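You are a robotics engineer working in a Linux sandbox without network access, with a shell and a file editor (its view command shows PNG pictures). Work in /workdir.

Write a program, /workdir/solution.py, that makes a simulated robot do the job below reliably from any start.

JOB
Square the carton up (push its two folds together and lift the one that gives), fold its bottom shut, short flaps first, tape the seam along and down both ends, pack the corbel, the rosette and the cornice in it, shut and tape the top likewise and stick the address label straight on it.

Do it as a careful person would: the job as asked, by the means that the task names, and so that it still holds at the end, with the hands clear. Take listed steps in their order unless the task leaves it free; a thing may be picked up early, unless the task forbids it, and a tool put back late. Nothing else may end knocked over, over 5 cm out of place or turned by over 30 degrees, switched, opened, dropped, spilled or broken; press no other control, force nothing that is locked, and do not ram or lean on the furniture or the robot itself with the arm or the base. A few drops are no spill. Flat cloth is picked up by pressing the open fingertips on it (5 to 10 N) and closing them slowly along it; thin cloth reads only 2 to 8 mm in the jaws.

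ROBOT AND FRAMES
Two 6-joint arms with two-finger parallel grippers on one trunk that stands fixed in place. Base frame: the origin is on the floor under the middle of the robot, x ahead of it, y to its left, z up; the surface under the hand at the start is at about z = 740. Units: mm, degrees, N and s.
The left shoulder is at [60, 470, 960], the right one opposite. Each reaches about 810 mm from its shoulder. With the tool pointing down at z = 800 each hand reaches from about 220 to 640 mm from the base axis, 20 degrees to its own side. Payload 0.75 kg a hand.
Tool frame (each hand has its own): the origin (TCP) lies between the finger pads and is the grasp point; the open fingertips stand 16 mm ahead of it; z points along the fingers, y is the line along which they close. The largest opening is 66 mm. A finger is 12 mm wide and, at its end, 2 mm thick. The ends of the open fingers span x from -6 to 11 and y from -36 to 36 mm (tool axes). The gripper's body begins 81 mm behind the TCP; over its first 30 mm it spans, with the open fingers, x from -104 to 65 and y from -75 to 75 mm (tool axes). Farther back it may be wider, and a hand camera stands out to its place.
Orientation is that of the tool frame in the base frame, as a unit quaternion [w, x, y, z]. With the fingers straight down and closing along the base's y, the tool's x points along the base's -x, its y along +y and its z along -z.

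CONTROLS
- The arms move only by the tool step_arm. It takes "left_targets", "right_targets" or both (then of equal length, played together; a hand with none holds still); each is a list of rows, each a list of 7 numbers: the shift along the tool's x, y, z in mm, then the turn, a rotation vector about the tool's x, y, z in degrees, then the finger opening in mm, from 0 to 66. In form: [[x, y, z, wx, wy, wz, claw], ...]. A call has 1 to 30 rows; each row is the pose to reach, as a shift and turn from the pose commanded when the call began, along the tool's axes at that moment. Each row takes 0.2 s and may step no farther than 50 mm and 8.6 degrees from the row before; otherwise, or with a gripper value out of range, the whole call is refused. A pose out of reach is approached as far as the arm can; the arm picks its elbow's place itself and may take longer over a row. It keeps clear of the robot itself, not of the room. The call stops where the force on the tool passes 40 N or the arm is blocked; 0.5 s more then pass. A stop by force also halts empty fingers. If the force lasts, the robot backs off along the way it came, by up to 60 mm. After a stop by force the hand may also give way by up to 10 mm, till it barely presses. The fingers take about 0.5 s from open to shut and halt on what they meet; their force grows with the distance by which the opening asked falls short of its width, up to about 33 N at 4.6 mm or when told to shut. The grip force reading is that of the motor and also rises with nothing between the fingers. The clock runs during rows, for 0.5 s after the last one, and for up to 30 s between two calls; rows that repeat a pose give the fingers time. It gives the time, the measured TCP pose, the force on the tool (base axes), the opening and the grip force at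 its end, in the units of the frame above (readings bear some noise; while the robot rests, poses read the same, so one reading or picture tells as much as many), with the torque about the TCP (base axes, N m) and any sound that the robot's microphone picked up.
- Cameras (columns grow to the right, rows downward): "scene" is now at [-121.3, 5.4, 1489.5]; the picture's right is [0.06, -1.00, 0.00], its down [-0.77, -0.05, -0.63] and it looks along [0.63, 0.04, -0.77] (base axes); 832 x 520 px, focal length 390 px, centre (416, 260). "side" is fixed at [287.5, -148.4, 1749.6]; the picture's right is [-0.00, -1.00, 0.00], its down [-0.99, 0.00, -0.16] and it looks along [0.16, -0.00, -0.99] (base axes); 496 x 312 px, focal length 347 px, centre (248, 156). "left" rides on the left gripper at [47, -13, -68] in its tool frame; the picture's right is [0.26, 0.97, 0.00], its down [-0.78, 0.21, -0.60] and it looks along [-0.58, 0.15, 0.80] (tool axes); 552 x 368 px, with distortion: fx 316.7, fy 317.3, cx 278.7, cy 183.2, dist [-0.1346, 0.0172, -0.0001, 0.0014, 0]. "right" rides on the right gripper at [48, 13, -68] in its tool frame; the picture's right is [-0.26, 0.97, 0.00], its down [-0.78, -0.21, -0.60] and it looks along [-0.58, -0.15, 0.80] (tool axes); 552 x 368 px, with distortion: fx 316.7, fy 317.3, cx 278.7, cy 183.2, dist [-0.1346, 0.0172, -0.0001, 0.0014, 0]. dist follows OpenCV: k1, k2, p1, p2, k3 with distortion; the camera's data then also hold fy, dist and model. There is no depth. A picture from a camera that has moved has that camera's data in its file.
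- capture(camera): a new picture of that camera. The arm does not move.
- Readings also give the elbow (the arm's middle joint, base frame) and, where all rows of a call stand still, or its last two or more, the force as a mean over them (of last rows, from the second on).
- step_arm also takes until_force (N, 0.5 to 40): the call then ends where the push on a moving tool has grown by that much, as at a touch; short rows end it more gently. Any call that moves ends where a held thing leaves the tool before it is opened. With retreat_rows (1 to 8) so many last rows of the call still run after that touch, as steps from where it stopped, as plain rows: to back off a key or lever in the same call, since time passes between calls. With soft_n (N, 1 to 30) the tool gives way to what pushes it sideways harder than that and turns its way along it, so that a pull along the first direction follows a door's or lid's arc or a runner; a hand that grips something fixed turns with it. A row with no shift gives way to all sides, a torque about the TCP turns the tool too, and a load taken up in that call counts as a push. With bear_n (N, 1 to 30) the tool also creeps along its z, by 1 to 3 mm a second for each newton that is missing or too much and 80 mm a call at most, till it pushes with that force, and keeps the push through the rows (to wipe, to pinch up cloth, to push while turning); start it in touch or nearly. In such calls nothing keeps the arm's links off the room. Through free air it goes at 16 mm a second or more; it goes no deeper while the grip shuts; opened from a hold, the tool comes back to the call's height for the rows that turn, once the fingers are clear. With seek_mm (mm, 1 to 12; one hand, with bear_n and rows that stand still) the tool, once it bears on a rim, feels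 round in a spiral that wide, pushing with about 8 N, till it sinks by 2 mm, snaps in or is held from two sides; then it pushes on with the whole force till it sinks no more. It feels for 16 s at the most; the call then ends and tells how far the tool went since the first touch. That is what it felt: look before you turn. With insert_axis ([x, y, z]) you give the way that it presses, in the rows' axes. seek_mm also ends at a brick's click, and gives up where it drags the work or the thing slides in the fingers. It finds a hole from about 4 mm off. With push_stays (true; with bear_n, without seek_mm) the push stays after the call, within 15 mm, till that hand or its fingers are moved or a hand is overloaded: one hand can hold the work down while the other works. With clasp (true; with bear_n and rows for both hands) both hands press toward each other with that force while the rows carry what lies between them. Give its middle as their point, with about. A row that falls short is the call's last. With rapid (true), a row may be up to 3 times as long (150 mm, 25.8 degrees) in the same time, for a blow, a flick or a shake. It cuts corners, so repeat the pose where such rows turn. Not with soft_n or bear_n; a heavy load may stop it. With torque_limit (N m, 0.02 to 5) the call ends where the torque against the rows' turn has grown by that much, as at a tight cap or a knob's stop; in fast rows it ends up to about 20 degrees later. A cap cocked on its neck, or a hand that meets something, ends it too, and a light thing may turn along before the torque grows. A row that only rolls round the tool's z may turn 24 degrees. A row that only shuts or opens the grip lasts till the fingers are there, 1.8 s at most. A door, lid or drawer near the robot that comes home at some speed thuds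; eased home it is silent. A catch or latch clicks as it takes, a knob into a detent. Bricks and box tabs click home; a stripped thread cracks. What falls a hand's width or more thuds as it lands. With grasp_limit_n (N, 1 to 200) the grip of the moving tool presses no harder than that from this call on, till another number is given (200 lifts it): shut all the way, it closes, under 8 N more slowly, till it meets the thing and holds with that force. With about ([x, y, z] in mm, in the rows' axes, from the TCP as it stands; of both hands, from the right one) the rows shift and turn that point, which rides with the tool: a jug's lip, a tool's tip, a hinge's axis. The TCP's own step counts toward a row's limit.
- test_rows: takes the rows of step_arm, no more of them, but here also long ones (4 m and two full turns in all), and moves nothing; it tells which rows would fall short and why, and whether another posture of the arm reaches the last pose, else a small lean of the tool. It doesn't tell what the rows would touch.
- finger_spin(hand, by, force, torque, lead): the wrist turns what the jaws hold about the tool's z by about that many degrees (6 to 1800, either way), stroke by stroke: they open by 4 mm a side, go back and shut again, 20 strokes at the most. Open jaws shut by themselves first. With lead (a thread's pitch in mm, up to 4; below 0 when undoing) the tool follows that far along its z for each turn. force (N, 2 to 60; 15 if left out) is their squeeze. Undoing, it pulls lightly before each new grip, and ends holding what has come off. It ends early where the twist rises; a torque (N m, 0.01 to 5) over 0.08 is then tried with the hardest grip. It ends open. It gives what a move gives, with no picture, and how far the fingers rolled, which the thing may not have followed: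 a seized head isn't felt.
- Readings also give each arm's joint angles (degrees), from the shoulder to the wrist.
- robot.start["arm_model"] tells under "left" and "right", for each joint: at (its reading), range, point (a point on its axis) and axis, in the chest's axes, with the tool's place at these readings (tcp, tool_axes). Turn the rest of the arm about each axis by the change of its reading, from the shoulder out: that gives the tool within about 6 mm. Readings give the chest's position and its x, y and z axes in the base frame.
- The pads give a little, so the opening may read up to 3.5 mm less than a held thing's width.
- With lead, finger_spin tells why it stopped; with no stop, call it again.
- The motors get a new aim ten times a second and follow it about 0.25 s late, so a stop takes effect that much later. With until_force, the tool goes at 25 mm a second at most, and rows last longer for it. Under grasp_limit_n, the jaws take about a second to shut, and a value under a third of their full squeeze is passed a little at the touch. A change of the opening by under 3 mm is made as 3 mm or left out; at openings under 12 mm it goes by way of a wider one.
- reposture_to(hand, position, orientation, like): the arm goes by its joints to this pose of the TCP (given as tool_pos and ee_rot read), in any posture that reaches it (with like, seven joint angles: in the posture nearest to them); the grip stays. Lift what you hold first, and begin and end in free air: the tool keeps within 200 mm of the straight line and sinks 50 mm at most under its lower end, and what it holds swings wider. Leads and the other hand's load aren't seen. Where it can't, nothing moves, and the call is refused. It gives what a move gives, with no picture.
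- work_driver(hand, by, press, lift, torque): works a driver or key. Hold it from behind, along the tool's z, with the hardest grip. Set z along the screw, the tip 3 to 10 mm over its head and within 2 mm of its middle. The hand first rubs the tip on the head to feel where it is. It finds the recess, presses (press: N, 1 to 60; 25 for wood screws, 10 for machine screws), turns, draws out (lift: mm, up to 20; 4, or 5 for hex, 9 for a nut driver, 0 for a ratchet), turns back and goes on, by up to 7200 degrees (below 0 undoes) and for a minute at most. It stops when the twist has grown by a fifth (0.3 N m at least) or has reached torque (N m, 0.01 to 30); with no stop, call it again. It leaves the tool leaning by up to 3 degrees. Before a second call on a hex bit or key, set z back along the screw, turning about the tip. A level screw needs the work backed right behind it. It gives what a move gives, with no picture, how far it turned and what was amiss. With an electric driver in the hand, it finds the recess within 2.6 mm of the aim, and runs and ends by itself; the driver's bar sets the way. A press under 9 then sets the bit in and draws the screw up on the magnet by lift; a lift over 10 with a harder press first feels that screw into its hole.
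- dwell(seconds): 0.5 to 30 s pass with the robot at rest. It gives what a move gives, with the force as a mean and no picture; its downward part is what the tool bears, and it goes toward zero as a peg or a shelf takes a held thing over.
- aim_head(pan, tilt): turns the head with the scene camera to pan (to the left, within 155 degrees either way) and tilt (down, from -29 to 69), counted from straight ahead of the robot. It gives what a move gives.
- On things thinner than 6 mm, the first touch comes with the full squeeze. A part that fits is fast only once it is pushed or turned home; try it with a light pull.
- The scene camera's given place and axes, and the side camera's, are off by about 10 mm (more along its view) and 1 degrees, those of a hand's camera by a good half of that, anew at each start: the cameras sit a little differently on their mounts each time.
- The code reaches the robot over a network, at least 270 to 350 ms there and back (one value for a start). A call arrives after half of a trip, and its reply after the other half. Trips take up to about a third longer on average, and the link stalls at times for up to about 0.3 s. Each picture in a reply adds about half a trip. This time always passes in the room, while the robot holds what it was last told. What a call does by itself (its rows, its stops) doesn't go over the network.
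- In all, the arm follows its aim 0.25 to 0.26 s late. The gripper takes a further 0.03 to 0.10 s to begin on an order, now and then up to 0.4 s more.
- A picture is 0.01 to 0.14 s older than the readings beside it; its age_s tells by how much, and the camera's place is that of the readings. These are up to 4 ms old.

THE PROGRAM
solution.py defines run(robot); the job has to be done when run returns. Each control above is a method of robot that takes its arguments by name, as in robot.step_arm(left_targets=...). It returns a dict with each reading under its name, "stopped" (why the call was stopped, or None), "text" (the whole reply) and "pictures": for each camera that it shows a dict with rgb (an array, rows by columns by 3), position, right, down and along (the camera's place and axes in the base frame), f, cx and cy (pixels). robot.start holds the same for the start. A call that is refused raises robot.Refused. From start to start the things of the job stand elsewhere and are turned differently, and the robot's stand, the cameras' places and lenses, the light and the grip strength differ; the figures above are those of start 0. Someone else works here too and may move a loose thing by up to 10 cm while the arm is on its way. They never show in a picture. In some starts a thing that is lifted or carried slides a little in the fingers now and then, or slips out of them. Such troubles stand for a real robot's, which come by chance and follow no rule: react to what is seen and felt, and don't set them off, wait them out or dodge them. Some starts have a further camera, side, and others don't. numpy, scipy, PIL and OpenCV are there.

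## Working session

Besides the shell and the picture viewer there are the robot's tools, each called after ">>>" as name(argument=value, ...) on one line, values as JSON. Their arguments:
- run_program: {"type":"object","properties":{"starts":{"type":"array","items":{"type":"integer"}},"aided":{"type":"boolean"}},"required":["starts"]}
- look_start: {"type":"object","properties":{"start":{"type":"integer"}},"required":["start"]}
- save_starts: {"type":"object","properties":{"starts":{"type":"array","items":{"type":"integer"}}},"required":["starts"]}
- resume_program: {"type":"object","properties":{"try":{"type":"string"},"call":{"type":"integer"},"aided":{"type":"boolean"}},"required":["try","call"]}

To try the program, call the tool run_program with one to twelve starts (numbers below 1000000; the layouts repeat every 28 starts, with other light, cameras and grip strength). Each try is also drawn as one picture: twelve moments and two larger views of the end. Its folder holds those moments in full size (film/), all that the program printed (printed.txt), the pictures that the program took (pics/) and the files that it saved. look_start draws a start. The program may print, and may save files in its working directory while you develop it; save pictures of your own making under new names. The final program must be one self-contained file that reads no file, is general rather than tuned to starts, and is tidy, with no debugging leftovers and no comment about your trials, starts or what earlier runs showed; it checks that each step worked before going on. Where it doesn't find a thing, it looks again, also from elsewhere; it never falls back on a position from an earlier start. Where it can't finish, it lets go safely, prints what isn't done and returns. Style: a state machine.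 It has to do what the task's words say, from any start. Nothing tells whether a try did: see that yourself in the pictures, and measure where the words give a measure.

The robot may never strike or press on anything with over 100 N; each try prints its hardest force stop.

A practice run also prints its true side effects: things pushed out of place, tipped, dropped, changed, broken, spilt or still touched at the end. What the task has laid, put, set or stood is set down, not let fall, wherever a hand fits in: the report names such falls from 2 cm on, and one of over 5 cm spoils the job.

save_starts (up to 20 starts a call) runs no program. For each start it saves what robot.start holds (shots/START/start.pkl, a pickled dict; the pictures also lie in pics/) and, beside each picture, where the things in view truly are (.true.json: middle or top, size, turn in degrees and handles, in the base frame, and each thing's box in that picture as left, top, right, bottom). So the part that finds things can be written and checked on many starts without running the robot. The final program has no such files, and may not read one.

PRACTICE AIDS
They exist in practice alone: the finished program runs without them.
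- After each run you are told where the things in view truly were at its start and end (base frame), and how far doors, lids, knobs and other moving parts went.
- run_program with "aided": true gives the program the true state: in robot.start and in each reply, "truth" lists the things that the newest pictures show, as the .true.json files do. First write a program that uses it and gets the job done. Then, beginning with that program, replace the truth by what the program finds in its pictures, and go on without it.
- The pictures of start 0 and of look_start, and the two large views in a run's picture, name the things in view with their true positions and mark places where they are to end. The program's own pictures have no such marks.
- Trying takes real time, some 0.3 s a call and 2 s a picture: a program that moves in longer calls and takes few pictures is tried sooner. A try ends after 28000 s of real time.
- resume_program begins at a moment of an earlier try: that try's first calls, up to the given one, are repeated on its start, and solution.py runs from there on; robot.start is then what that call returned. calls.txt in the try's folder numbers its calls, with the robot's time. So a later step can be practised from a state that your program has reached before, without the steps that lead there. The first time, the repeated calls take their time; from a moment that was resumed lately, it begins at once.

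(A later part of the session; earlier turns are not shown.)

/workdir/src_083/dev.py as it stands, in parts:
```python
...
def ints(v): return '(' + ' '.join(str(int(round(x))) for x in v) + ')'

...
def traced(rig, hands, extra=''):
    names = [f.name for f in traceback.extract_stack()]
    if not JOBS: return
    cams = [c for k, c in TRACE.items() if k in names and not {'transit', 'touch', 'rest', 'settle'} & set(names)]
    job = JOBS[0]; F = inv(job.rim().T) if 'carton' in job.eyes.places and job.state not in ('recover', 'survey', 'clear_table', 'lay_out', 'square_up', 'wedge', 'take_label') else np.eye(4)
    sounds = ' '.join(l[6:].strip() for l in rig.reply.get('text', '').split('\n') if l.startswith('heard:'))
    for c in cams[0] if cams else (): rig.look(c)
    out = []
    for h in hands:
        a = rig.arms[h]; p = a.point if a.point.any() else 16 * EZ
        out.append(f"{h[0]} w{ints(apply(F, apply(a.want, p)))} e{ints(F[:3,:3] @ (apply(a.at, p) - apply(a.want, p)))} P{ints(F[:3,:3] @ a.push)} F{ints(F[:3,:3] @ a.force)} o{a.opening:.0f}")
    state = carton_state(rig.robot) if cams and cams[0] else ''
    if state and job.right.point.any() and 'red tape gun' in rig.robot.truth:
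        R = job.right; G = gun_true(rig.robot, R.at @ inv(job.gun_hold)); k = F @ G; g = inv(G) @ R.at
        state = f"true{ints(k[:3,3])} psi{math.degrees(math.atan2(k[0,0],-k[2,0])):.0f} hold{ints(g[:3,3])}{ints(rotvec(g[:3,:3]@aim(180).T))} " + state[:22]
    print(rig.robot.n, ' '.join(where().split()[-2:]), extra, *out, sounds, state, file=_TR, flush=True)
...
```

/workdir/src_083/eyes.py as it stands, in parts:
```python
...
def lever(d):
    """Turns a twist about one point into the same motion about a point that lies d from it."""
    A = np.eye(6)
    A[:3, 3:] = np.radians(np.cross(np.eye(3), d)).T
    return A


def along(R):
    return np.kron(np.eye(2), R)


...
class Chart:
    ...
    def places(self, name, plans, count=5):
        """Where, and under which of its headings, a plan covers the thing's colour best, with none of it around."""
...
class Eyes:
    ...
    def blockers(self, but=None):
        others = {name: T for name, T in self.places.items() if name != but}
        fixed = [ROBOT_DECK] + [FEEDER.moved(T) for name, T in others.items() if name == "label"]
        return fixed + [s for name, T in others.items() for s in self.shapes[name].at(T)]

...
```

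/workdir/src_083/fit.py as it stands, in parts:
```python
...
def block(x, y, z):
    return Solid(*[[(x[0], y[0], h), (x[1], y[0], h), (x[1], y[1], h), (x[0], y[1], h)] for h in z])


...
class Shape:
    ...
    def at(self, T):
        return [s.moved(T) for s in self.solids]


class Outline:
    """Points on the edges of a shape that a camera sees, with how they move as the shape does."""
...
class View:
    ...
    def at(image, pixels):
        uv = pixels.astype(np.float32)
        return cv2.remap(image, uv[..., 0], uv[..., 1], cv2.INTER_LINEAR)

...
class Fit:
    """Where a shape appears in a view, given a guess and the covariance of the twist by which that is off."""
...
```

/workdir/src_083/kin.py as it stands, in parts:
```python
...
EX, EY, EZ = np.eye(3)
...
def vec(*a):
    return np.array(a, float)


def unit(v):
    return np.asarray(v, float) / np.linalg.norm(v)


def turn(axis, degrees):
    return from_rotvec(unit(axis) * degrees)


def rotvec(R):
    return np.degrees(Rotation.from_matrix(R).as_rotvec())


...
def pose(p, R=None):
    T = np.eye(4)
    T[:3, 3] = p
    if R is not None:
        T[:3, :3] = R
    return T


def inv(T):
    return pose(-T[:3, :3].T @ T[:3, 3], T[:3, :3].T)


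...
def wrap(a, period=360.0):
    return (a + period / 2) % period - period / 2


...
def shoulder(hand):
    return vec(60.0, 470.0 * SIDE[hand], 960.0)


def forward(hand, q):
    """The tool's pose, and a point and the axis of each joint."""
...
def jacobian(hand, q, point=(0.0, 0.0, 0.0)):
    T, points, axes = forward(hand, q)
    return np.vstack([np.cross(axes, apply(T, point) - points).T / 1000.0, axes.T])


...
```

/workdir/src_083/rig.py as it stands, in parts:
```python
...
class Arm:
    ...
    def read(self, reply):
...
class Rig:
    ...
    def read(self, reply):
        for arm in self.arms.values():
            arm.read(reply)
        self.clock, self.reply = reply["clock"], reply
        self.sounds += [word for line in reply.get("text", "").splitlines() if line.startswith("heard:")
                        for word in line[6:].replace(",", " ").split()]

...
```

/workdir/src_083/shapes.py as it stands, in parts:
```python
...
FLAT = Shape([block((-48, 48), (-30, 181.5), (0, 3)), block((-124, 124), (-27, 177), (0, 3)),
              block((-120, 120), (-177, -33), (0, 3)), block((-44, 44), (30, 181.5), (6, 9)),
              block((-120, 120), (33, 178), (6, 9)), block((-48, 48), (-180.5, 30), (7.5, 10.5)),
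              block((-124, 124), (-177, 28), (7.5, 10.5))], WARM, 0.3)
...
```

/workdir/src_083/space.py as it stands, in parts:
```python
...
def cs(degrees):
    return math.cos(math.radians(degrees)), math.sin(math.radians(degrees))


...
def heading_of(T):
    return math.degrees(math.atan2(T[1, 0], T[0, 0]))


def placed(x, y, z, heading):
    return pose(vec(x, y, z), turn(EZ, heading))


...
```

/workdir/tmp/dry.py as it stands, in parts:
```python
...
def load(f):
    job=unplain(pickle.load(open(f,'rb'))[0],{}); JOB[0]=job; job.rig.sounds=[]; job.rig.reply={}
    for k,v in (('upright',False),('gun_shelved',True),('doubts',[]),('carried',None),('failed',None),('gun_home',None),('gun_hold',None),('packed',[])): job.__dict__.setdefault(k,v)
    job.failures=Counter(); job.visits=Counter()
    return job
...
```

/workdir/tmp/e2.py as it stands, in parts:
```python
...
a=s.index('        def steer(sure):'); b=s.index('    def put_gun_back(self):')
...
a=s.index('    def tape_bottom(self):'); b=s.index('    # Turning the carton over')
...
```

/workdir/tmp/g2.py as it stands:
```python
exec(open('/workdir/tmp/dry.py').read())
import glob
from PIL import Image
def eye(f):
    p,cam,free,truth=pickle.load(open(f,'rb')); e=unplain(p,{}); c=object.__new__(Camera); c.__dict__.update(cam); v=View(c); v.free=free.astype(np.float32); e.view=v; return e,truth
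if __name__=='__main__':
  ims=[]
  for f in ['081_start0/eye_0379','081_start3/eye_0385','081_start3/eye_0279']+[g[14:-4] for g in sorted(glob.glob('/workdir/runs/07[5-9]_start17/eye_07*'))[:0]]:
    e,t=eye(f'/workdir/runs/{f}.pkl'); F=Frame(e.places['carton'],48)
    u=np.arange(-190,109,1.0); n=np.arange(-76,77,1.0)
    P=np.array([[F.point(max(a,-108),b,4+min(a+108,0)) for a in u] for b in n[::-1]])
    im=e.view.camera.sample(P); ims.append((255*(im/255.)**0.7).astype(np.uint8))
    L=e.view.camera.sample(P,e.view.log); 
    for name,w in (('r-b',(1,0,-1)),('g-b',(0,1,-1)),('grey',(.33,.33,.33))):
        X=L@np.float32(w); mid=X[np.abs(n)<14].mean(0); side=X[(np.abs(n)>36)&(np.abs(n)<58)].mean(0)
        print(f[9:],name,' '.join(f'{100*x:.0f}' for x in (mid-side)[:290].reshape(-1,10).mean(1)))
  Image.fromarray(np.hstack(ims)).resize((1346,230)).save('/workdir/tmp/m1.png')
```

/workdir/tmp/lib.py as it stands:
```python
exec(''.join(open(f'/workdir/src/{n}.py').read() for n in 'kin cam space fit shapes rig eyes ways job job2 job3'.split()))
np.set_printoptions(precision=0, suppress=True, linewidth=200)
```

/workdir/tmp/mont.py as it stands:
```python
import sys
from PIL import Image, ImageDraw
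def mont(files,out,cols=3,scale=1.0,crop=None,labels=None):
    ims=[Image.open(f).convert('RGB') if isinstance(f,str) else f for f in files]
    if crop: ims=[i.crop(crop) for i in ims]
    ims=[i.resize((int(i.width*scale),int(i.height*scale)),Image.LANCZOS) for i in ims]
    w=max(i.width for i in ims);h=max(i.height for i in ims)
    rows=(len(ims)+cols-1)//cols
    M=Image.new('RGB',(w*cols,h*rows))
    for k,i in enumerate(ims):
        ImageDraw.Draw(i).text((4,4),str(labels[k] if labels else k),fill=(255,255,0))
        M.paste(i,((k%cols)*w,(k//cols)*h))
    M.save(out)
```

```bash
cd /workdir; for k in 11 10 1; do d=runs/083_start$k; echo "### $k"; grep -E "square_up|wedge" $d/trace.txt | grep -v "^==\|transit\|sight\|back_off" | cut -c1-170 | sed 's/square_up/sq/'| tail -22; done
```

```text
### 11
114 sq:1506  l w(420 61 754) e(-2 2 -4) P(0 0 0) F(-6 6 5) o0 r w(410 -315 758) e(2 0 -1) P(0 0 0) F(-6 -1 4) o51  
117 sq:1506 settled l w(420 61 754) e(2 0 1) P(0 0 0) F(8 -6 -7) o0 r w(410 -315 758) e(-1 1 0) P(0 0 0) F(7 0 -6) o51  
118 sq:1508  l w(420 61 743) e(1 1 2) P(0 0 -2) F(-11 14 17) o0  
119 sq:1508  l w(420 61 745) e(1 1 0) P(0 0 -2) F(-12 12 15) o0  
120 sq:1508  r w(410 -315 747) e(0 0 -2) P(0 0 -2) F(-7 -1 4) o51  
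121 sq:1508  r w(410 -315 744) e(2 0 -1) P(0 0 -2) F(-6 -3 8) o51  
122 sq:1508  r w(410 -315 741) e(2 0 2) P(0 0 -2) F(-8 -4 16) o52  
123 sq:1508  r w(410 -315 743) e(2 0 0) P(0 0 -2) F(-10 -3 12) o52  
124 sq:1511  l w(421 57 745) e(4 2 0) P(0 -4 -3) F(-6 12 11) o0 r w(410 -299 743) e(6 -2 -1) P(0 4 0) F(-3 -7 4) o51  
125 sq:1518  l w(421 57 745) e(5 2 0) P(0 -6 -3) F(-1 11 9) o0 r w(415 -299 740) e(6 -2 2) P(0 6 0) F(-7 -8 5) o51  
126 sq:1518  l w(421 57 745) e(5 2 0) P(0 -6 -3) F(-5 12 8) o0 r w(415 -298 766) e(4 -3 2) P(0 6 0) F(7 -8 -8) o51  
127 sq:1518  l w(421 57 745) e(5 2 0) P(0 -6 -2) F(-4 11 6) o0 r w(415 -296 791) e(3 -3 1) P(0 6 -1) F(4 -7 -6) o51  
128 sq:1518  l w(421 57 745) e(5 1 0) P(0 -7 -2) F(-2 11 4) o0 r w(415 -291 815) e(5 -3 3) P(0 7 -1) F(1 -8 -5) o51  
129 sq:1518  l w(421 57 745) e(5 1 1) P(0 -10 -1) F(-4 14 3) o0 r w(415 -291 815) e(5 -2 4) P(0 10 -2) F(-1 -10 -4) o51  
130 sq:1518  l w(421 57 745) e(0 -5 2) P(0 -13 0) F(-4 14 -1) o0 r w(415 -291 815) e(2 8 8) P(0 13 -3) F(-2 -11 0) o51  
131 sq:1529  l w(421 57 745) e(0 -5 0) P(0 -5 -2) F(-5 8 6) o0 r w(414 -257 844) e(6 -3 5) P(0 5 -2) F(-2 -6 -1) o51  
132 sq:1529  l w(421 57 745) e(0 -5 0) P(0 -5 -2) F(-5 9 7) o0 r w(413 -226 868) e(2 1 3) P(0 5 -2) F(1 -4 -3) o51  
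133 sq:1529  l w(421 57 745) e(0 -5 0) P(0 -4 -2) F(0 4 6) o0 r w(412 -190 883) e(1 3 3) P(0 4 -3) F(-2 -4 -1) o51  
134 sq:1529  l w(421 57 745) e(0 -5 0) P(0 -4 -2) F(1 5 4) o0 r w(411 -159 888) e(9 -7 -2) P(0 4 -3) F(-9 -10 1) o51  
135 sq:1531  l w(421 57 745) e(0 -4 0) P(0 0 0) F(1 -1 2) o0 r w(411 -159 888) e(9 -6 -4) P(0 3 -12) F(-4 -8 20) o50  
136 sq:1534  l w(419 107 855) e(0 -2 -1) P(0 0 0) F(9 -7 -5) o0  
### 10
142 sq:1508  r w(384 -331 744) e(-1 0 0) P(0 0 -2) F(-6 -3 15) o51  
143 sq:1511  l w(403 48 741) e(3 2 0) P(0 -4 -3) F(-6 11 11) o0 r w(386 -316 745) e(-2 5 1) P(0 4 0) F(-5 -4 2) o50  
144 sq:1518  l w(403 48 741) e(3 1 0) P(-1 -6 -3) F(-6 12 11) o0 r w(384 -309 744) e(3 -2 2) P(1 6 0) F(-5 -11 8) o50  
145 sq:1518  l w(403 48 741) e(4 1 0) P(-1 -6 -3) F(-6 14 10) o0 r w(384 -308 769) e(6 -1 3) P(1 6 0) F(6 -8 -7) o50  
146 sq:1518  l w(403 48 741) e(4 0 0) P(-1 -6 -2) F(-6 14 10) o0 r w(385 -305 794) e(5 -1 3) P(1 6 -1) F(5 -7 -7) o50  
147 sq:1518  l w(403 48 741) e(5 0 0) P(-1 -7 -2) F(-5 12 9) o0 r w(385 -301 819) e(4 0 3) P(1 7 -1) F(0 -7 -5) o50  
148 sq:1518  l w(403 48 741) e(5 0 0) P(-1 -10 -1) F(0 12 3) o0 r w(385 -301 819) e(4 0 4) P(1 10 -2) F(2 -10 -3) o50  
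149 sq:1518  l w(403 48 741) e(-4 -8 0) P(-1 -13 0) F(-1 12 0) o0 r w(385 -301 819) e(1 8 6) P(1 13 -3) F(-1 -9 -1) o50  
150 sq:1529  l w(403 48 741) e(-2 -5 0) P(0 -5 -2) F(0 3 4) o0 r w(388 -267 848) e(2 -1 3) P(0 5 -2) F(-2 -7 0) o50  
151 sq:1529  l w(403 48 741) e(-2 -5 0) P(0 -5 -2) F(0 6 7) o0 r w(391 -236 871) e(2 2 3) P(0 5 -2) F(1 -5 -2) o50  
152 sq:1529  l w(403 48 741) e(-2 -5 0) P(0 -4 -2) F(-4 8 8) o0 r w(394 -200 886) e(-2 4 2) P(0 4 -3) F(-7 -6 2) o50  
153 sq:1529  l w(403 48 741) e(2 -2 0) P(0 -4 -2) F(-3 9 7) o0 r w(397 -169 891) e(5 -8 -1) P(0 4 -3) F(-9 -16 10) o50  
154 sq:1531  l w(403 48 741) e(3 -1 0) P(0 0 0) F(-2 3 4) o0 r w(397 -169 891) e(5 -8 -2) P(0 3 -12) F(-7 -12 24) o50  
155 sq:1534  l w(407 98 851) e(-1 0 -2) P(0 0 0) F(8 -6 -4) o0  
159 wedge:1548  l w(336 103 876) e(3 -7 11) P(0 0 0) F(1 -3 -2) o0  
162 wedge:1548 settled l w(336 103 876) e(0 2 -1) P(0 0 0) F(2 -6 -7) o0  
163 wedge:1549  l w(336 83 826) e(0 -3 2) P(0 0 0) F(-2 5 5) o0  
165 wedge:1549 settled l w(336 83 826) e(1 0 1) P(0 0 0) F(2 -6 -7) o0  
167 wedge:1551  l w(386 2 826) e(4 2 4) P(0 0 0) F(-2 9 5) o0  
168 wedge:1552  l w(336 103 886) e(1 -6 3) P(0 0 0) F(1 -6 -6) o0  
169 wedge:1555  r w(395 -259 981) e(-1 1 2) P(0 0 0) F(2 1 -6) o50  
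170 wedge:1557 rest:1266  l w(330 400 1030) e(1 2 -7) P(0 0 0) F(-6 1 -4) o66  
### 1
125 sq:1508  r w(457 -322 741) e(0 -1 3) P(0 0 -2) F(-20 -5 20) o47  
126 sq:1508  r w(457 -322 743) e(0 -1 0) P(0 0 -2) F(-16 -4 14) o47  
127 sq:1511  l w(447 58 745) e(3 2 0) P(0 -4 -3) F(-8 11 11) o0 r w(457 -306 744) e(7 -5 0) P(0 4 0) F(1 -7 2) o50  
128 sq:1518  l w(447 58 745) e(4 2 0) P(0 -6 -3) F(-5 12 9) o0 r w(463 -309 742) e(4 -1 2) P(0 6 0) F(-9 -10 4) o50  
129 sq:1518  l w(447 58 745) e(4 2 0) P(0 -6 -3) F(-6 11 9) o0 r w(463 -308 768) e(2 -1 3) P(0 6 0) F(10 -6 -8) o50  
130 sq:1518  l w(447 58 745) e(4 2 0) P(0 -6 -2) F(-2 8 6) o0 r w(463 -305 794) e(2 -1 3) P(0 6 -1) F(10 -6 -6) o50  
131 sq:1518  l w(447 58 745) e(4 1 0) P(0 -7 -2) F(1 9 4) o0 r w(463 -301 820) e(2 -1 2) P(0 7 -1) F(-1 -7 -5) o50  
132 sq:1518  l w(447 58 745) e(4 1 0) P(0 -10 -1) F(-6 15 4) o0 r w(463 -301 820) e(2 -1 2) P(0 10 -2) F(1 -10 -4) o50  
133 sq:1518  l w(447 58 745) e(-1 -7 2) P(0 -13 0) F(1 10 0) o0 r w(463 -301 820) e(1 9 7) P(0 13 -3) F(2 -10 -2) o50  
134 sq:1529  l w(447 58 745) e(-1 -4 0) P(0 -5 -2) F(1 3 5) o0 r w(462 -267 846) e(3 -1 5) P(0 5 -2) F(-1 -6 -3) o50  
135 sq:1529  l w(447 58 745) e(-1 -4 0) P(0 -5 -2) F(2 2 4) o0 r w(461 -236 870) e(2 1 5) P(0 5 -2) F(-1 -3 -2) o50  
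136 sq:1529  l w(447 58 745) e(-1 -4 0) P(0 -4 -2) F(-3 4 5) o0 r w(461 -200 885) e(1 7 6) P(0 4 -3) F(-4 -4 -2) o50  
137 sq:1529  l w(447 58 745) e(0 -4 0) P(0 -4 -2) F(4 1 2) o0 r w(460 -169 890) e(7 -7 1) P(0 4 -3) F(-13 -14 8) o51  
138 sq:1531  l w(447 58 745) e(0 -3 0) P(0 0 0) F(2 -2 2) o0 r w(460 -169 890) e(7 -6 0) P(0 3 -12) F(-6 -10 28) o51  
139 sq:1534  l w(446 108 855) e(-2 1 -4) P(0 0 0) F(8 -6 -6) o0  
143 wedge:1548  l w(345 94 877) e(1 0 0) P(0 0 0) F(3 -7 -8) o0  
144 wedge:1549  l w(346 74 827) e(2 2 -1) P(0 0 0) F(-1 4 4) o0  
146 wedge:1549 settled l w(346 74 827) e(-1 0 -1) P(0 0 0) F(1 -5 -8) o0  
148 wedge:1551  l w(403 -2 827) e(-6 1 -5) P(0 0 0) F(-8 12 5) o0  
149 wedge:1552  l w(345 94 887) e(1 1 -2) P(0 0 0) F(1 -7 -7) o0  
150 wedge:1555  r w(465 -259 980) e(1 0 3) P(0 0 0) F(1 0 -6) o50  
151 wedge:1557 rest:1266  l w(330 400 1030) e(-2 -1 -6) P(0 0 0) F(-6 0 -4) o66  
```

```bash
cd /workdir; cat fm.sh; ./fm.sh "(0,0,552,368)" 0.8 3 runs/083_start10/ov_0122_left.jpg runs/083_start10/ov_0128_right.jpg runs/083_start11/ov_0107_left.jpg runs/083_start11/ov_0111_right.jpg runs/083_start13/ov_0102_left.jpg runs/083_start13/ov_0105_right.jpg
```

```text
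#!/bin/bash
# fm.sh crop scale cols files...: montage of film frames or pictures
cd /workdir/tmp; python3 - "$@" <<'P'
import sys,os
from PIL import Image
import numpy as np
from mont import mont
crop,scale,cols=eval(sys.argv[1]),float(sys.argv[2]),int(sys.argv[3]); ims=[]; fs=sys.argv[4:]
for f in fs:
    im=Image.open('/workdir/'+f).convert('RGB')
    if 'ov_' not in f: im=Image.fromarray((255*(np.array(im)/255.)**0.7).astype(np.uint8))
    im=im.rotate(180) if ('left' in f or 'right' in f) else im.crop(crop)
    ims.append(im)
w=max(i.width for i in ims); ims=[i.resize((w,int(i.height*w/i.width))) for i in ims]
mont(ims,'m1.png',cols,scale,labels=[f.split('start')[1].split('/')[0]+' '+os.path.basename(f)[:-4] for f in fs])
P
```

View /workdir/tmp/m1.png

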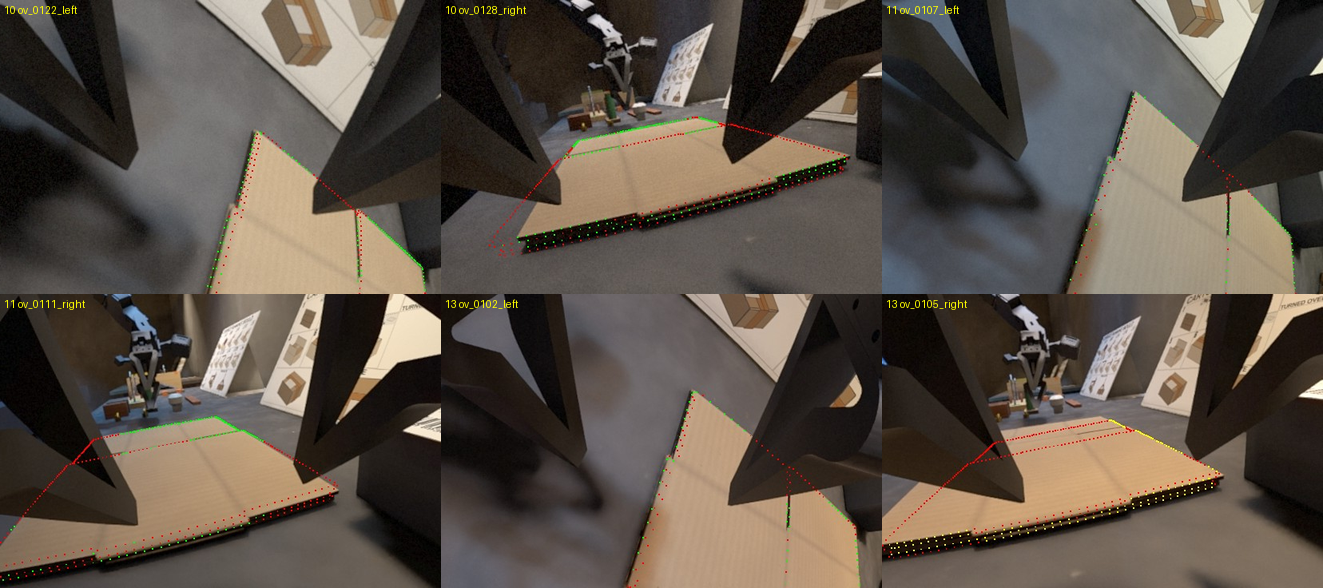

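```bash
cd /workdir; cat > tmp/g4.py <<'E'
__name__='x'; exec(open('/workdir/tmp/g2.py').read())
from PIL import ImageDraw
from mont import mont
def draw(e,shape,Ts,cols):
    im=Image.fromarray((255*(e.view.camera.rgb/255.)**0.7).astype(np.uint8)); d=ImageDraw.Draw(im)
    for T,c in zip(Ts,cols):
        for p in Outline(e.view.camera,shape,T).pixels: d.rectangle([p[0],p[1],p[0]+1,p[1]+1],fill=c)
    return im.rotate(180) if e.source!='scene' else im
E
cat > tmp/o.py <<'E'
exec(open('/workdir/tmp/g4.py').read())
ims=[]
for f in ['083_start10/eye_0122','083_start10/eye_0128','083_start11/eye_0111','083_start13/eye_0105']:
    e,t=eye(f'/workdir/runs/{f}.pkl'); c=t['carton']; T=placed(*(vec(*c['centre'][:2])+75*vec(*cs(c['yaw']))),740,c['yaw']+90)
    print(f,'bias',e.errors[e.source].round(1),'sd',np.sqrt(np.diag(e.P)[e.slot[e.source]]).round(1),'carton sd',np.sqrt(np.diag(e.P)[e.slot['carton']]).round(1),'est',ints(e.places['carton'][:3,3]),'true',ints(T[:3,3]),c['yaw'])
    ims.append(draw(e,FLAT,[T,e.places['carton']],['lime','red']))
mont(ims,'m1.png',2,1.0)
E
cd tmp; python3 o.py; grep -B12 "== 119 t259" ../runs/083_start10/log.txt | cut -c1-120
```

```text
083_start10/eye_0122 bias [-5.  2.  2. -4.  3. -0.] sd [2. 2. 1. 0. 0. 0.] carton sd [2. 2. 1. 0. 0. 1.] est (424 -130 740) true (423 -135 740) -94.0
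083_start10/eye_0128 bias [-2.  2.  3. -1.  0.  1.] sd [2. 2. 1. 0. 0. 0.] carton sd [4. 3. 1. 0. 0. 1.] est (385 -140 739) true (423 -135 740) -94.0
083_start11/eye_0111 bias [ 4. -1. -1.  5. -0. -0.] sd [2. 2. 2. 0. 0. 1.] carton sd [2. 2. 1. 0. 0. 1.] est (427 -132 740) true (415 -134 740) -89.0
083_start13/eye_0105 bias [ 2. -3.  8.  5.  3. -2.] sd [2. 2. 1. 0. 0. 0.] carton sd [2. 2. 1. 0. 0. 1.] est (425 -139 740) true (416 -133 740) -91.0
  touch 90 right True at-T (-6 -3 7) tip (384 -324 757) bias (-1 1 3 -1 0 1) F (-4 -2 6)
== 96 t204 lay_out
  99 s carton ok q0.90 n125 at(424 -142 740) h-0 tw(8 -17 0 0 0 5) err(1 4 0) -0
  99 s gun ok q0.78 n61 at(538 -560 769) h2 tw(0 0 0 0 0 0) err(-2 6 0) -0
  99 s label ok q0.93 n42 at(579 -359 815) h-91 tw(0 0 0 0 0 0) err(-6 6 0) -1
  touch 109 left True at-T (0 -1 1) tip (425 -3 750) bias (-5 2 2 -4 3 0) F (-7 9 18)
   STOP 111 ['stopped in row 4 (right hand): the force on the tool passed its limit at 43 N (the readings are'] lay_out:
  touch 111 right True at-T (-5 -3 7) tip (419 -255 757) bias (-1 2 3 -1 0 1) F (1 0 6)
== 115 t246 lay_out
  118 s carton ok q0.90 n128 at(424 -130 740) h-4 tw(8 -5 0 0 0 1) err(2 5 0) 0
  118 s gun ok q0.78 n62 at(538 -560 769) h2 tw(0 0 0 0 0 0) err(-3 6 0) -0
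  118 s label ok q0.93 n42 at(579 -359 815) h-91 tw(0 0 0 0 0 0) err(-6 6 0) -1
== 119 t259 square_up
```

View /workdir/tmp/m1.png

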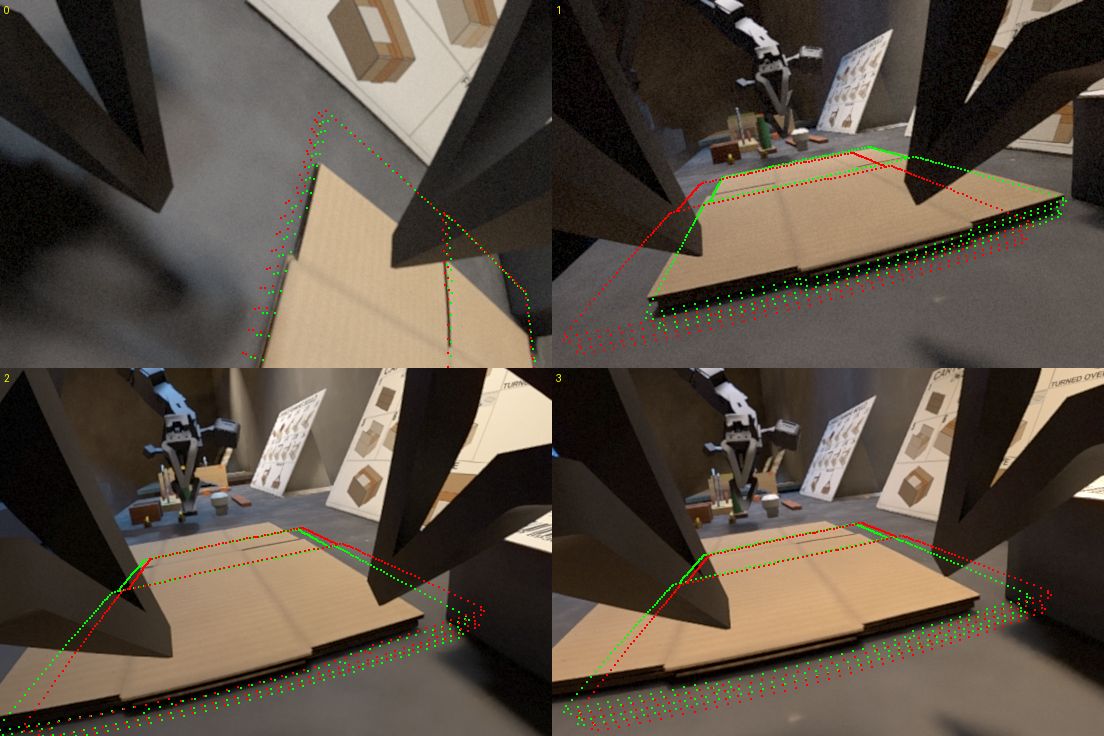

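```bash
cd /workdir; cat > tmp/o.py <<'E'
exec(open('/workdir/tmp/g4.py').read())
import re
for d in sorted(glob.glob('/workdir/runs/083_start*')):
    L=open(d+'/log.txt').read().split('\n'); on=False; seen=set()
    for l in L:
        if l.startswith('=='): on=l.endswith('square_up')
        m=re.match(r'\s+(\d+) ([lr]) carton',l)
        if on and m and m[2] not in seen:
            seen.add(m[2])
            e,t=eye(f'{d}/eye_{int(m[1]):04d}.pkl'); c=t['carton']; T=placed(*(vec(*c['centre'][:2])+75*vec(*cs(c['yaw']))),740,c['yaw']+90)
            arm=e.rig.arms[e.source]; A=lever(T[:3,3]-arm.at[:3,3]); best=None
            for sd in ((4,4,4,5,5,5),(15,15,8,4,4,4),(25,25,8,1.5,1.5,1.5)):
                f=Fit(e.view,FLAT,T,A@np.diag(vec(*sd)**2)@A.T,e.blockers('carton'),12000)
                if best is None or f.quality>best.quality: best=f
            # camera twist that explains it
            C=T@inv(best.T)@arm.at; tw=np.r_[C[:3,3]-arm.reading[:3,3],rotvec(C[:3,:3]@arm.reading[:3,:3].T)]
            print(d[-7:],m[1],m[2],f'q{best.quality:.2f} n{best.count:.0f}','true err',ints(tw),'believed',ints(e.errors[e.source]),'q',ints(arm.q),flush=True)
E
cd tmp; python3 o.py
```

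```text
_start1 113 l q0.76 n44 true err (-1 6 -2 2 1 -1) believed (3 1 3 1 -2 -1) q (33 38 94 57 39 -7)
_start1 116 r q0.66 n142 true err (-6 -6 -8 0 1 -1) believed (-5 3 3 1 -1 -1) q (-2 31 106 47 59 -126)
start10 122 l q0.74 n83 true err (14 9 9 -3 -1 2) believed (-5 2 2 -4 3 0) q (35 38 91 45 40 -3)
start10 128 r q0.62 n139 true err (-6 -6 -4 0 -1 1) believed (-2 2 3 -1 0 1) q (-6 19 133 62 48 -141)
start11 107 l q0.78 n49 true err (0 8 6 0 2 -1) believed (8 7 1 1 1 1) q (36 34 101 61 34 -11)
start11 111 r q0.67 n119 true err (10 -16 1 2 -2 -4) believed (4 -1 -1 5 0 0) q (-1 25 115 46 53 -125)
start12 215 l q0.80 n49 true err (2 8 9 -1 0 1) believed (0 5 4 -1 1 -1) q (37 36 96 55 35 -5)
start12 218 r q0.67 n139 true err (-3 -8 -5 0 0 2) believed (2 2 2 -1 -1 1) q (-5 26 118 53 56 -133)
start13 102 l q0.73 n44 true err (-5 6 4 2 3 2) believed (4 -3 1 0 0 3) q (34 36 95 54 42 -9)
start13 105 r q0.70 n137 true err (17 -16 2 4 -1 -5) believed (2 -3 8 5 3 -2) q (-1 24 119 50 49 -132)
start14 110 l q0.74 n41 true err (-4 7 2 1 -1 -3) believed (5 -2 3 1 -1 -3) q (32 33 103 62 35 -10)
start14 113 r q0.66 n141 true err (8 -4 -3 1 2 -1) believed (5 -2 2 1 1 -3) q (1 30 108 49 57 -128)
start22 101 l q0.71 n41 true err (-1 1 -6 2 -4 -8) believed (8 -6 -1 3 -4 -7) q (34 34 100 62 34 -4)
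start22 104 r q0.62 n127 true err (3 -8 -2 1 -2 0) believed (3 -2 3 2 0 0) q (-2 30 108 47 57 -127)
_start3 126 l q0.73 n34 true err (3 5 5 0 1 0) believed (3 1 5 0 0 0) q (33 37 93 53 42 -9)
_start3 130 r q0.62 n143 true err (-6 -6 -8 -1 -1 5) believed (-2 -1 2 -2 -2 3) q (-3 24 122 59 52 -131)
_start6 107 l q0.77 n88 true err (9 6 7 -2 3 4) believed (-1 2 2 -2 2 3) q (36 37 94 50 38 -5)
_start6 111 r q0.69 n135 true err (-14 1 -11 -1 0 2) believed (1 -2 1 -2 -2 1) q (-5 27 117 53 57 -132)
_start9 123 l q0.77 n82 true err (2 8 5 0 -1 3) believed (-3 -8 3 -3 1 0) q (31 32 102 53 36 -8)
_start9 126 r q0.64 n131 true err (4 -10 -2 1 0 0) believed (-1 -3 1 1 0 -1) q (2 27 113 51 54 -127)
```

```bash
cd /workdir; sed -n '/^def forward/,/^def inverse/p' src/kin.py; sed -n '/^def nudged/,/^$/p' src/*.py
```

```text
def forward(hand, q):
    """The tool's pose, and a point and the axis of each joint."""
    s = SIDE[hand]
    root = shoulder(hand)
    R1 = turn(EZ, -s * q[0])
    a = math.radians(q[1]) + CRANK
    elbow = root + R1 @ vec(math.sin(a), 0, math.cos(a)) * UPPER
    R3 = R1 @ turn(EY, q[1] + q[2] - 90.0)
    wrist = elbow + R3[:, 0] * FORE
    R4 = R3 @ turn(EX, -s * q[3])
    R5 = R4 @ turn(EY, q[4])
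    R6 = R5 @ turn(EX, -s * q[5]) @ turn(EY, 90.0)
    points = np.array([root, root, elbow, wrist, wrist, wrist])
    axes = np.array([-s * EZ, R1[:, 1], R1[:, 1], -s * R3[:, 0], R4[:, 1], -s * R5[:, 0]])
    return pose(wrist + R6[:, 2] * HAND, R6), points, axes


def jacobian(hand, q, point=(0.0, 0.0, 0.0)):
    T, points, axes = forward(hand, q)
    return np.vstack([np.cross(axes, apply(T, point) - points).T / 1000.0, axes.T])


def inverse(hand, T, near=None):
def nudged(T, twist):
    """A pose shifted, and turned about its origin, along the base's axes."""
    return pose(T[:3, 3] + twist[:3], from_rotvec(twist[3:]) @ T[:3, :3])
```

```bash
cd /workdir; cat > tmp/h1.py <<'E'
exec(open('/workdir/tmp/g4.py').read())
def true_pose(e,t,name,n):
    key={'gun':'red tape gun','label':'address label'}.get(name,name); a=t.get(key)
    if not a or name not in e.places: return None
    T0=e.places[name]; sh=e.shapes[name]
    if name=='carton':
        if len(sh.solids)==7: return placed(*(vec(*a['centre'][:2])+75*vec(*cs(a['yaw']))),740,a['yaw']+90) if a['n']>=n-30 else None
        b=t.get('carton back wall')
        if T0[2,2]<0.9 or not b or a['n']!=b['n'] or a['n']<n-1 or a['tilt']>2 and a['tilt']<178: return None
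        p=(vec(*a['centre'])+b['centre'])/2; return placed(*p,heading_of(T0)+wrap(a['yaw']-heading_of(T0),180))
    if a['n']<n-1: return None
    if name=='gun': return pose(vec(*a['centre'][:2],769),turn(EZ,a['yaw']))@pose(vec(140.5,-49.5,0)) if a['tilt']<3 else None
    if name=='label': return placed(*a['centre'][:2],815,a['yaw']) if abs(a['centre'][2]-815)<3 else None
    return placed(*a['centre'][:2],a['foot_top_z'][0],heading_of(T0)+wrap(a['yaw']-heading_of(T0),90 if name=='rosette' else 360))
out=[]
for d in sys.argv[2:]:
    for f in sorted(glob.glob(d+'/ov_*_left.jpg')+glob.glob(d+'/ov_*_right.jpg')):
        n=int(os.path.basename(f)[3:7]); e,t=eye(f'{d}/eye_{n:04d}.pkl'); arm=e.rig.arms[e.source]
        if e.rig.right.load>0 and e.source=='left': continue
        for name in list(e.places):
            T=true_pose(e,t,name,n)
            if T is None or np.linalg.norm(T[:3,3]-arm.at[:3,3])>450: continue
            A=lever(T[:3,3]-arm.at[:3,3]); best=None
            if len(Outline(e.view.camera,e.shapes[name],T).local)<20: continue
            for sd in ((4,4,4,1.5,1.5,1.5),(11,11,7,3,3,3)):
                fit=Fit(e.view,e.shapes[name],T,A@np.diag(vec(*sd)**2)@A.T,e.blockers(name),5000)
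                if best is None or fit.quality>best.quality+0.02: best=fit
                if best.quality>0.78: break
            if best.quality>0.55 and best.count>25:
                # unshrunk measurement of the object's twist, and its map from the hand's error
                out.append(dict(run=os.path.basename(d),n=n,hand=e.source,name=name,q=arm.q.copy(),reading=arm.reading,bias=arm.bias.copy(),A=A,known=best.known,spread=best.spread,twist=best.twist,quality=best.quality,count=best.count,load=arm.load,play=arm.play.copy(),flat=len(e.shapes[name].solids)==7,mount=e.mounts[e.source]))
    pickle.dump(out,open(sys.argv[1],'wb'))
E
cd tmp; (timeout 560 python3 h1.py ha.pkl ../runs/083_start{1,10,11,12,13,14,3} ../runs/081_start{0,3,1,8} & timeout 560 python3 h1.py hb.pkl ../runs/083_start{22,6,8,9,15} ../runs/081_start{2,4,5,7,14,26}; wait); python3 -c "
import pickle
for f in ('ha','hb'): o=pickle.load(open(f+'.pkl','rb')); print(len(o),len({x['run'] for x in o}))"
```

```text
318 11
294 11
```

```bash
cd /workdir; cat > tmp/h2.py <<'E'
exec(open('/workdir/tmp/lib.py').read())
import pickle
from scipy.optimize import minimize
np.set_printoptions(precision=2,suppress=True,linewidth=200)
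D=pickle.load(open('/workdir/tmp/ha.pkl','rb'))+pickle.load(open('/workdir/tmp/hb.pkl','rb'))
def J7(hand,q):
    T,p,a=forward(hand,q); p=np.vstack([p,p[0]]); a=np.vstack([a,unit(p[2]-p[0])])
    return np.vstack([np.radians(np.cross(a,T[:3,3]-p)).T,a.T])
G={}
for d in D:
    K=d['known']; lam,V=np.linalg.eigh(K); k=lam>0.02; V=V[:,k]; lam=lam[k]
    eta=(K+np.linalg.inv(d['spread']))@d['twist']; m=(V.T@eta)/lam
    B=V.T@d['A']; y=B@d['bias']-m   # y = B e
    R=np.diag(1/lam)+V.T@np.diag(vec(1.5,1.5,1.2,.4,.4,.7)**2)@V
    J=J7(d['hand'],d['q']); lev=-jacobian(d['hand'],d['q'])[2]
    F={'bp':np.eye(6)[:,:3],'br':np.eye(6)[:,3:],'tp':along(d['reading'][:3,:3])[:,:3],'tr':along(d['reading'][:3,:3])[:,3:]}
    F['sr']=lever(d['reading'][:3,3]-shoulder(d['hand']))[:,3:]
    for j in range(7): F[f'j{j}']=J[:,j:j+1]
    for j in range(6): F[f'p{j}']=J[:,j:j+1]*d['play'][j]
    for j in range(1,5): F[f'g{j}']=J[:,j:j+1]*lev[j]*5
    for j in range(6): F[f's{j}']=np.c_[J[:,j]*cs(d['q'][j])[0],J[:,j]*cs(d['q'][j])[1]]
    F['Jr']=np.vstack([0*J[:3],J[3:]])
    G.setdefault((d['run'],d['hand']),[]).append(dict(y=y,B=B,R=R,F=F,d=d))
from scipy.linalg import block_diag, cho_factor, cho_solve
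groups=[]
for key,g in G.items():
    Phi={k:np.vstack([x['B']@x['F'][k] for x in g]) for k in g[0]['F']}
    same=[[a['d']['n']==b['d']['n'] for b in g] for a in g]
    W={k:np.block([[a['B'][:,s]@b['B'][:,s].T*same[i][j] for j,b in enumerate(g)] for i,a in enumerate(g)]) for k,s in (('wp',slice(0,3)),('wr',slice(3,6)))}
    C={k:P@P.T for k,P in Phi.items()}; C.update(W)
    groups.append(dict(key=key,y=np.concatenate([x['y'] for x in g]),R=block_diag(*[x['R'] for x in g]),C=C,Phi=Phi,g=g))
def ml(names):
    def f(x):
        v=np.exp(2*x); L=0; gr=np.zeros(len(x))
        for g in groups:
            S=g['R']+sum(a*g['C'][k] for a,k in zip(v,names)); c=cho_factor(S); Si=cho_solve(c,np.eye(len(S))); al=Si@g['y']
            L+=0.5*g['y']@al+np.log(np.diag(c[0])).sum(); M=Si-np.outer(al,al)
            gr+=[a*(M*g['C'][k]).sum() for a,k in zip(v,names)]
        return L,gr
    r=minimize(f,np.zeros(len(names)),jac=True,method='L-BFGS-B',bounds=[(-4,4)]*len(names),options=dict(maxiter=60))
    print(f'{r.fun:.0f}',' '.join(f'{k}={np.exp(x):.2f}' for k,x in zip(names,r.x)),flush=True); return dict(zip(names,np.exp(r.x)))
if __name__=='__main__':
    w=['wp','wr']; j=[f'j{k}' for k in range(7)]
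    ml(w+['bp','br']); ml(w+j); ml(w+['bp','br','tp','tr']); ml(w+['bp','br','tp','tr','sr','Jr']+j)
    ml(w+['bp','br','tp','tr']+j+[f'p{k}' for k in range(6)]+[f'g{k}' for k in range(1,5)]+[f's{k}' for k in range(6)])
E
cd tmp; OMP_NUM_THREADS=1 timeout 550 python3 h2.py
```

```text
7393 wp=3.84 wr=1.16 bp=3.19 br=1.89
6936 wp=2.77 wr=0.74 j0=0.88 j1=0.67 j2=0.76 j3=2.34 j4=1.15 j5=2.00 j6=0.37
7279 wp=3.14 wr=1.11 bp=1.65 br=1.82 tp=3.55 tr=0.69
6421 wp=0.24 wr=0.61 bp=2.72 br=0.48 tp=3.15 tr=0.22 sr=0.23 Jr=0.55 j0=0.70 j1=0.02 j2=0.24 j3=2.29 j4=1.18 j5=1.70 j6=0.19
6469 wp=0.41 wr=0.60 bp=2.51 br=0.49 tp=3.17 tr=0.25 j0=0.66 j1=0.23 j2=0.02 j3=2.25 j4=0.97 j5=1.87 j6=0.20 p0=0.02 p1=0.06 p2=0.02 p3=0.02 p4=0.02 p5=0.26 g1=0.02 g2=0.27 g3=1.04 g4=0.16 s0=0.35 s1=0.08 s2=0.02 s3=0.04 s4=0.31 s5=0.24
```

```bash
cd /workdir; cat > tmp/h3.py <<'E'
__name__='x'; exec(open('/workdir/tmp/h2.py').read())
for g in groups:
    for k in ('bp','tp','br','tr'):
        for i in range(3): P=g['Phi'][k][:,i:i+1]; g['Phi'][k+'xyz'[i]]=P; g['C'][k+'xyz'[i]]=P@P.T
    for i in range(7): P=g['Phi']['Jr'][:,i:i+1]; g['Phi'][f'r{i}']=P; g['C'][f'r{i}']=P@P.T
names=['wp','wr']+[k+a for k in ('bp','tp','br','tr') for a in 'xyz']+[f'j{k}' for k in range(6)]+[f'r{k}' for k in range(6)]+['g1','g2','g3','g4','p5','p3','p4']
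h=ml(names)
show=[k for k in names[2:] if h[k]>0.15]; print(show); rows={'left':[],'right':[]}
for g in groups:
    S=g['R']+sum(h[k]**2*g['C'][k] for k in names); al=np.linalg.solve(S,g['y'])
    rows[g['key'][1]].append([float(h[k]**2*g['Phi'][k][:,0]@al) for k in show])
for hand,r in rows.items(): r=np.array(r); print(hand,' '.join(f'{k}={m:.1f}±{s:.1f}' for k,m,s in zip(show,r.mean(0),r.std(0))))
r=np.array(rows['right']); C=np.corrcoef(r.T)
print([(show[i],show[j],round(C[i,j],2)) for i in range(len(show)) for j in range(i) if abs(C[i,j])>0.55])
r=np.array(rows['left']); C=np.corrcoef(r.T)
print([(show[i],show[j],round(C[i,j],2)) for i in range(len(show)) for j in range(i) if abs(C[i,j])>0.55])
E
cd tmp; OMP_NUM_THREADS=1 timeout 550 python3 h3.py
```

```text
6387 wp=0.52 wr=0.59 bpx=2.65 bpy=3.22 bpz=0.06 tpx=2.75 tpy=0.54 tpz=4.25 brx=0.49 bry=0.49 brz=0.51 trx=0.02 try=0.40 trz=1.05 j0=0.71 j1=0.02 j2=0.02 j3=2.25 j4=1.21 j5=1.05 r0=0.51 r1=0.36 r2=0.36 r3=0.71 r4=0.88 r5=1.05 g1=0.03 g2=0.19 g3=0.72 g4=0.32 p5=0.29 p3=0.02 p4=0.02
['bpx', 'bpy', 'tpx', 'tpy', 'tpz', 'brx', 'bry', 'brz', 'try', 'trz', 'j0', 'j3', 'j4', 'j5', 'r0', 'r1', 'r2', 'r3', 'r4', 'r5', 'g2', 'g3', 'g4', 'p5']
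left bpx=-0.6±2.3 bpy=0.8±1.9 tpx=1.6±0.8 tpy=-0.1±0.2 tpz=-4.5±1.2 brx=0.1±0.2 bry=-0.1±0.4 brz=-0.1±0.2 try=0.2±0.2 trz=0.1±0.7 j0=0.1±0.6 j3=-0.0±2.0 j4=-0.6±0.8 j5=-0.1±0.7 r0=0.1±0.2 r1=0.1±0.1 r2=0.1±0.1 r3=0.0±0.3 r4=0.1±0.4 r5=-0.1±0.7 g2=0.1±0.1 g3=0.2±0.3 g4=0.0±0.1 p5=-0.0±0.1
right bpx=-0.9±2.0 bpy=-2.7±2.0 tpx=2.0±2.2 tpy=0.0±0.3 tpz=-3.0±1.5 brx=0.3±0.3 bry=0.2±0.2 brz=-0.1±0.2 try=-0.0±0.3 trz=0.0±0.4 j0=0.2±0.7 j3=-0.2±2.4 j4=-0.9±0.9 j5=0.0±0.4 r0=-0.1±0.2 r1=0.1±0.2 r2=0.1±0.2 r3=0.4±0.4 r4=0.7±0.6 r5=0.0±0.4 g2=-0.0±0.1 g3=0.3±0.3 g4=0.1±0.1 p5=0.1±0.2
[('j0', 'brz', np.float64(-0.56)), ('j3', 'bpy', np.float64(-0.58)), ('j3', 'j0', np.float64(-0.9)), ('j4', 'bpx', np.float64(0.67)), ('j4', 'tpx', np.float64(-0.59)), ('j5', 'trz', np.float64(1.0)), ('r0', 'brz', np.float64(1.0)), ('r0', 'j0', np.float64(-0.56)), ('r2', 'r1', np.float64(1.0)), ('r4', 'j0', np.float64(0.68)), ('r4', 'j3', np.float64(-0.63)), ('r4', 'r1', np.float64(0.63)), ('r4', 'r2', np.float64(0.63)), ('r5', 'trz', np.float64(1.0)), ('r5', 'j5', np.float64(1.0)), ('g3', 'brx', np.float64(0.59)), ('g3', 'r1', np.float64(0.57)), ('g3', 'r2', np.float64(0.57)), ('g4', 'r3', np.float64(0.56))]
[('brx', 'bpy', np.float64(-0.58)), ('bry', 'tpz', np.float64(-0.6)), ('trz', 'brz', np.float64(-0.78)), ('j0', 'bpy', np.float64(-0.8)), ('j0', 'brx', np.float64(0.6)), ('j3', 'bpy', np.float64(0.83)), ('j3', 'brx', np.float64(-0.63)), ('j3', 'j0', np.float64(-0.95)), ('j4', 'bpx', np.float64(0.87)), ('j5', 'brz', np.float64(0.78)), ('j5', 'trz', np.float64(-1.0)), ('r0', 'brz', np.float64(-1.0)), ('r0', 'trz', np.float64(0.78)), ('r0', 'j5', np.float64(-0.78)), ('r2', 'r1', np.float64(1.0)), ('r3', 'j0', np.float64(-0.68)), ('r3', 'j3', np.float64(0.64)), ('r4', 'j3', np.float64(-0.57)), ('r5', 'brz',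 np.float64(0.78)), ('r5', 'trz', np.float64(-1.0)), ('r5', 'j5', np.float64(1.0)), ('r5', 'r0', np.float64(-0.78))]
```

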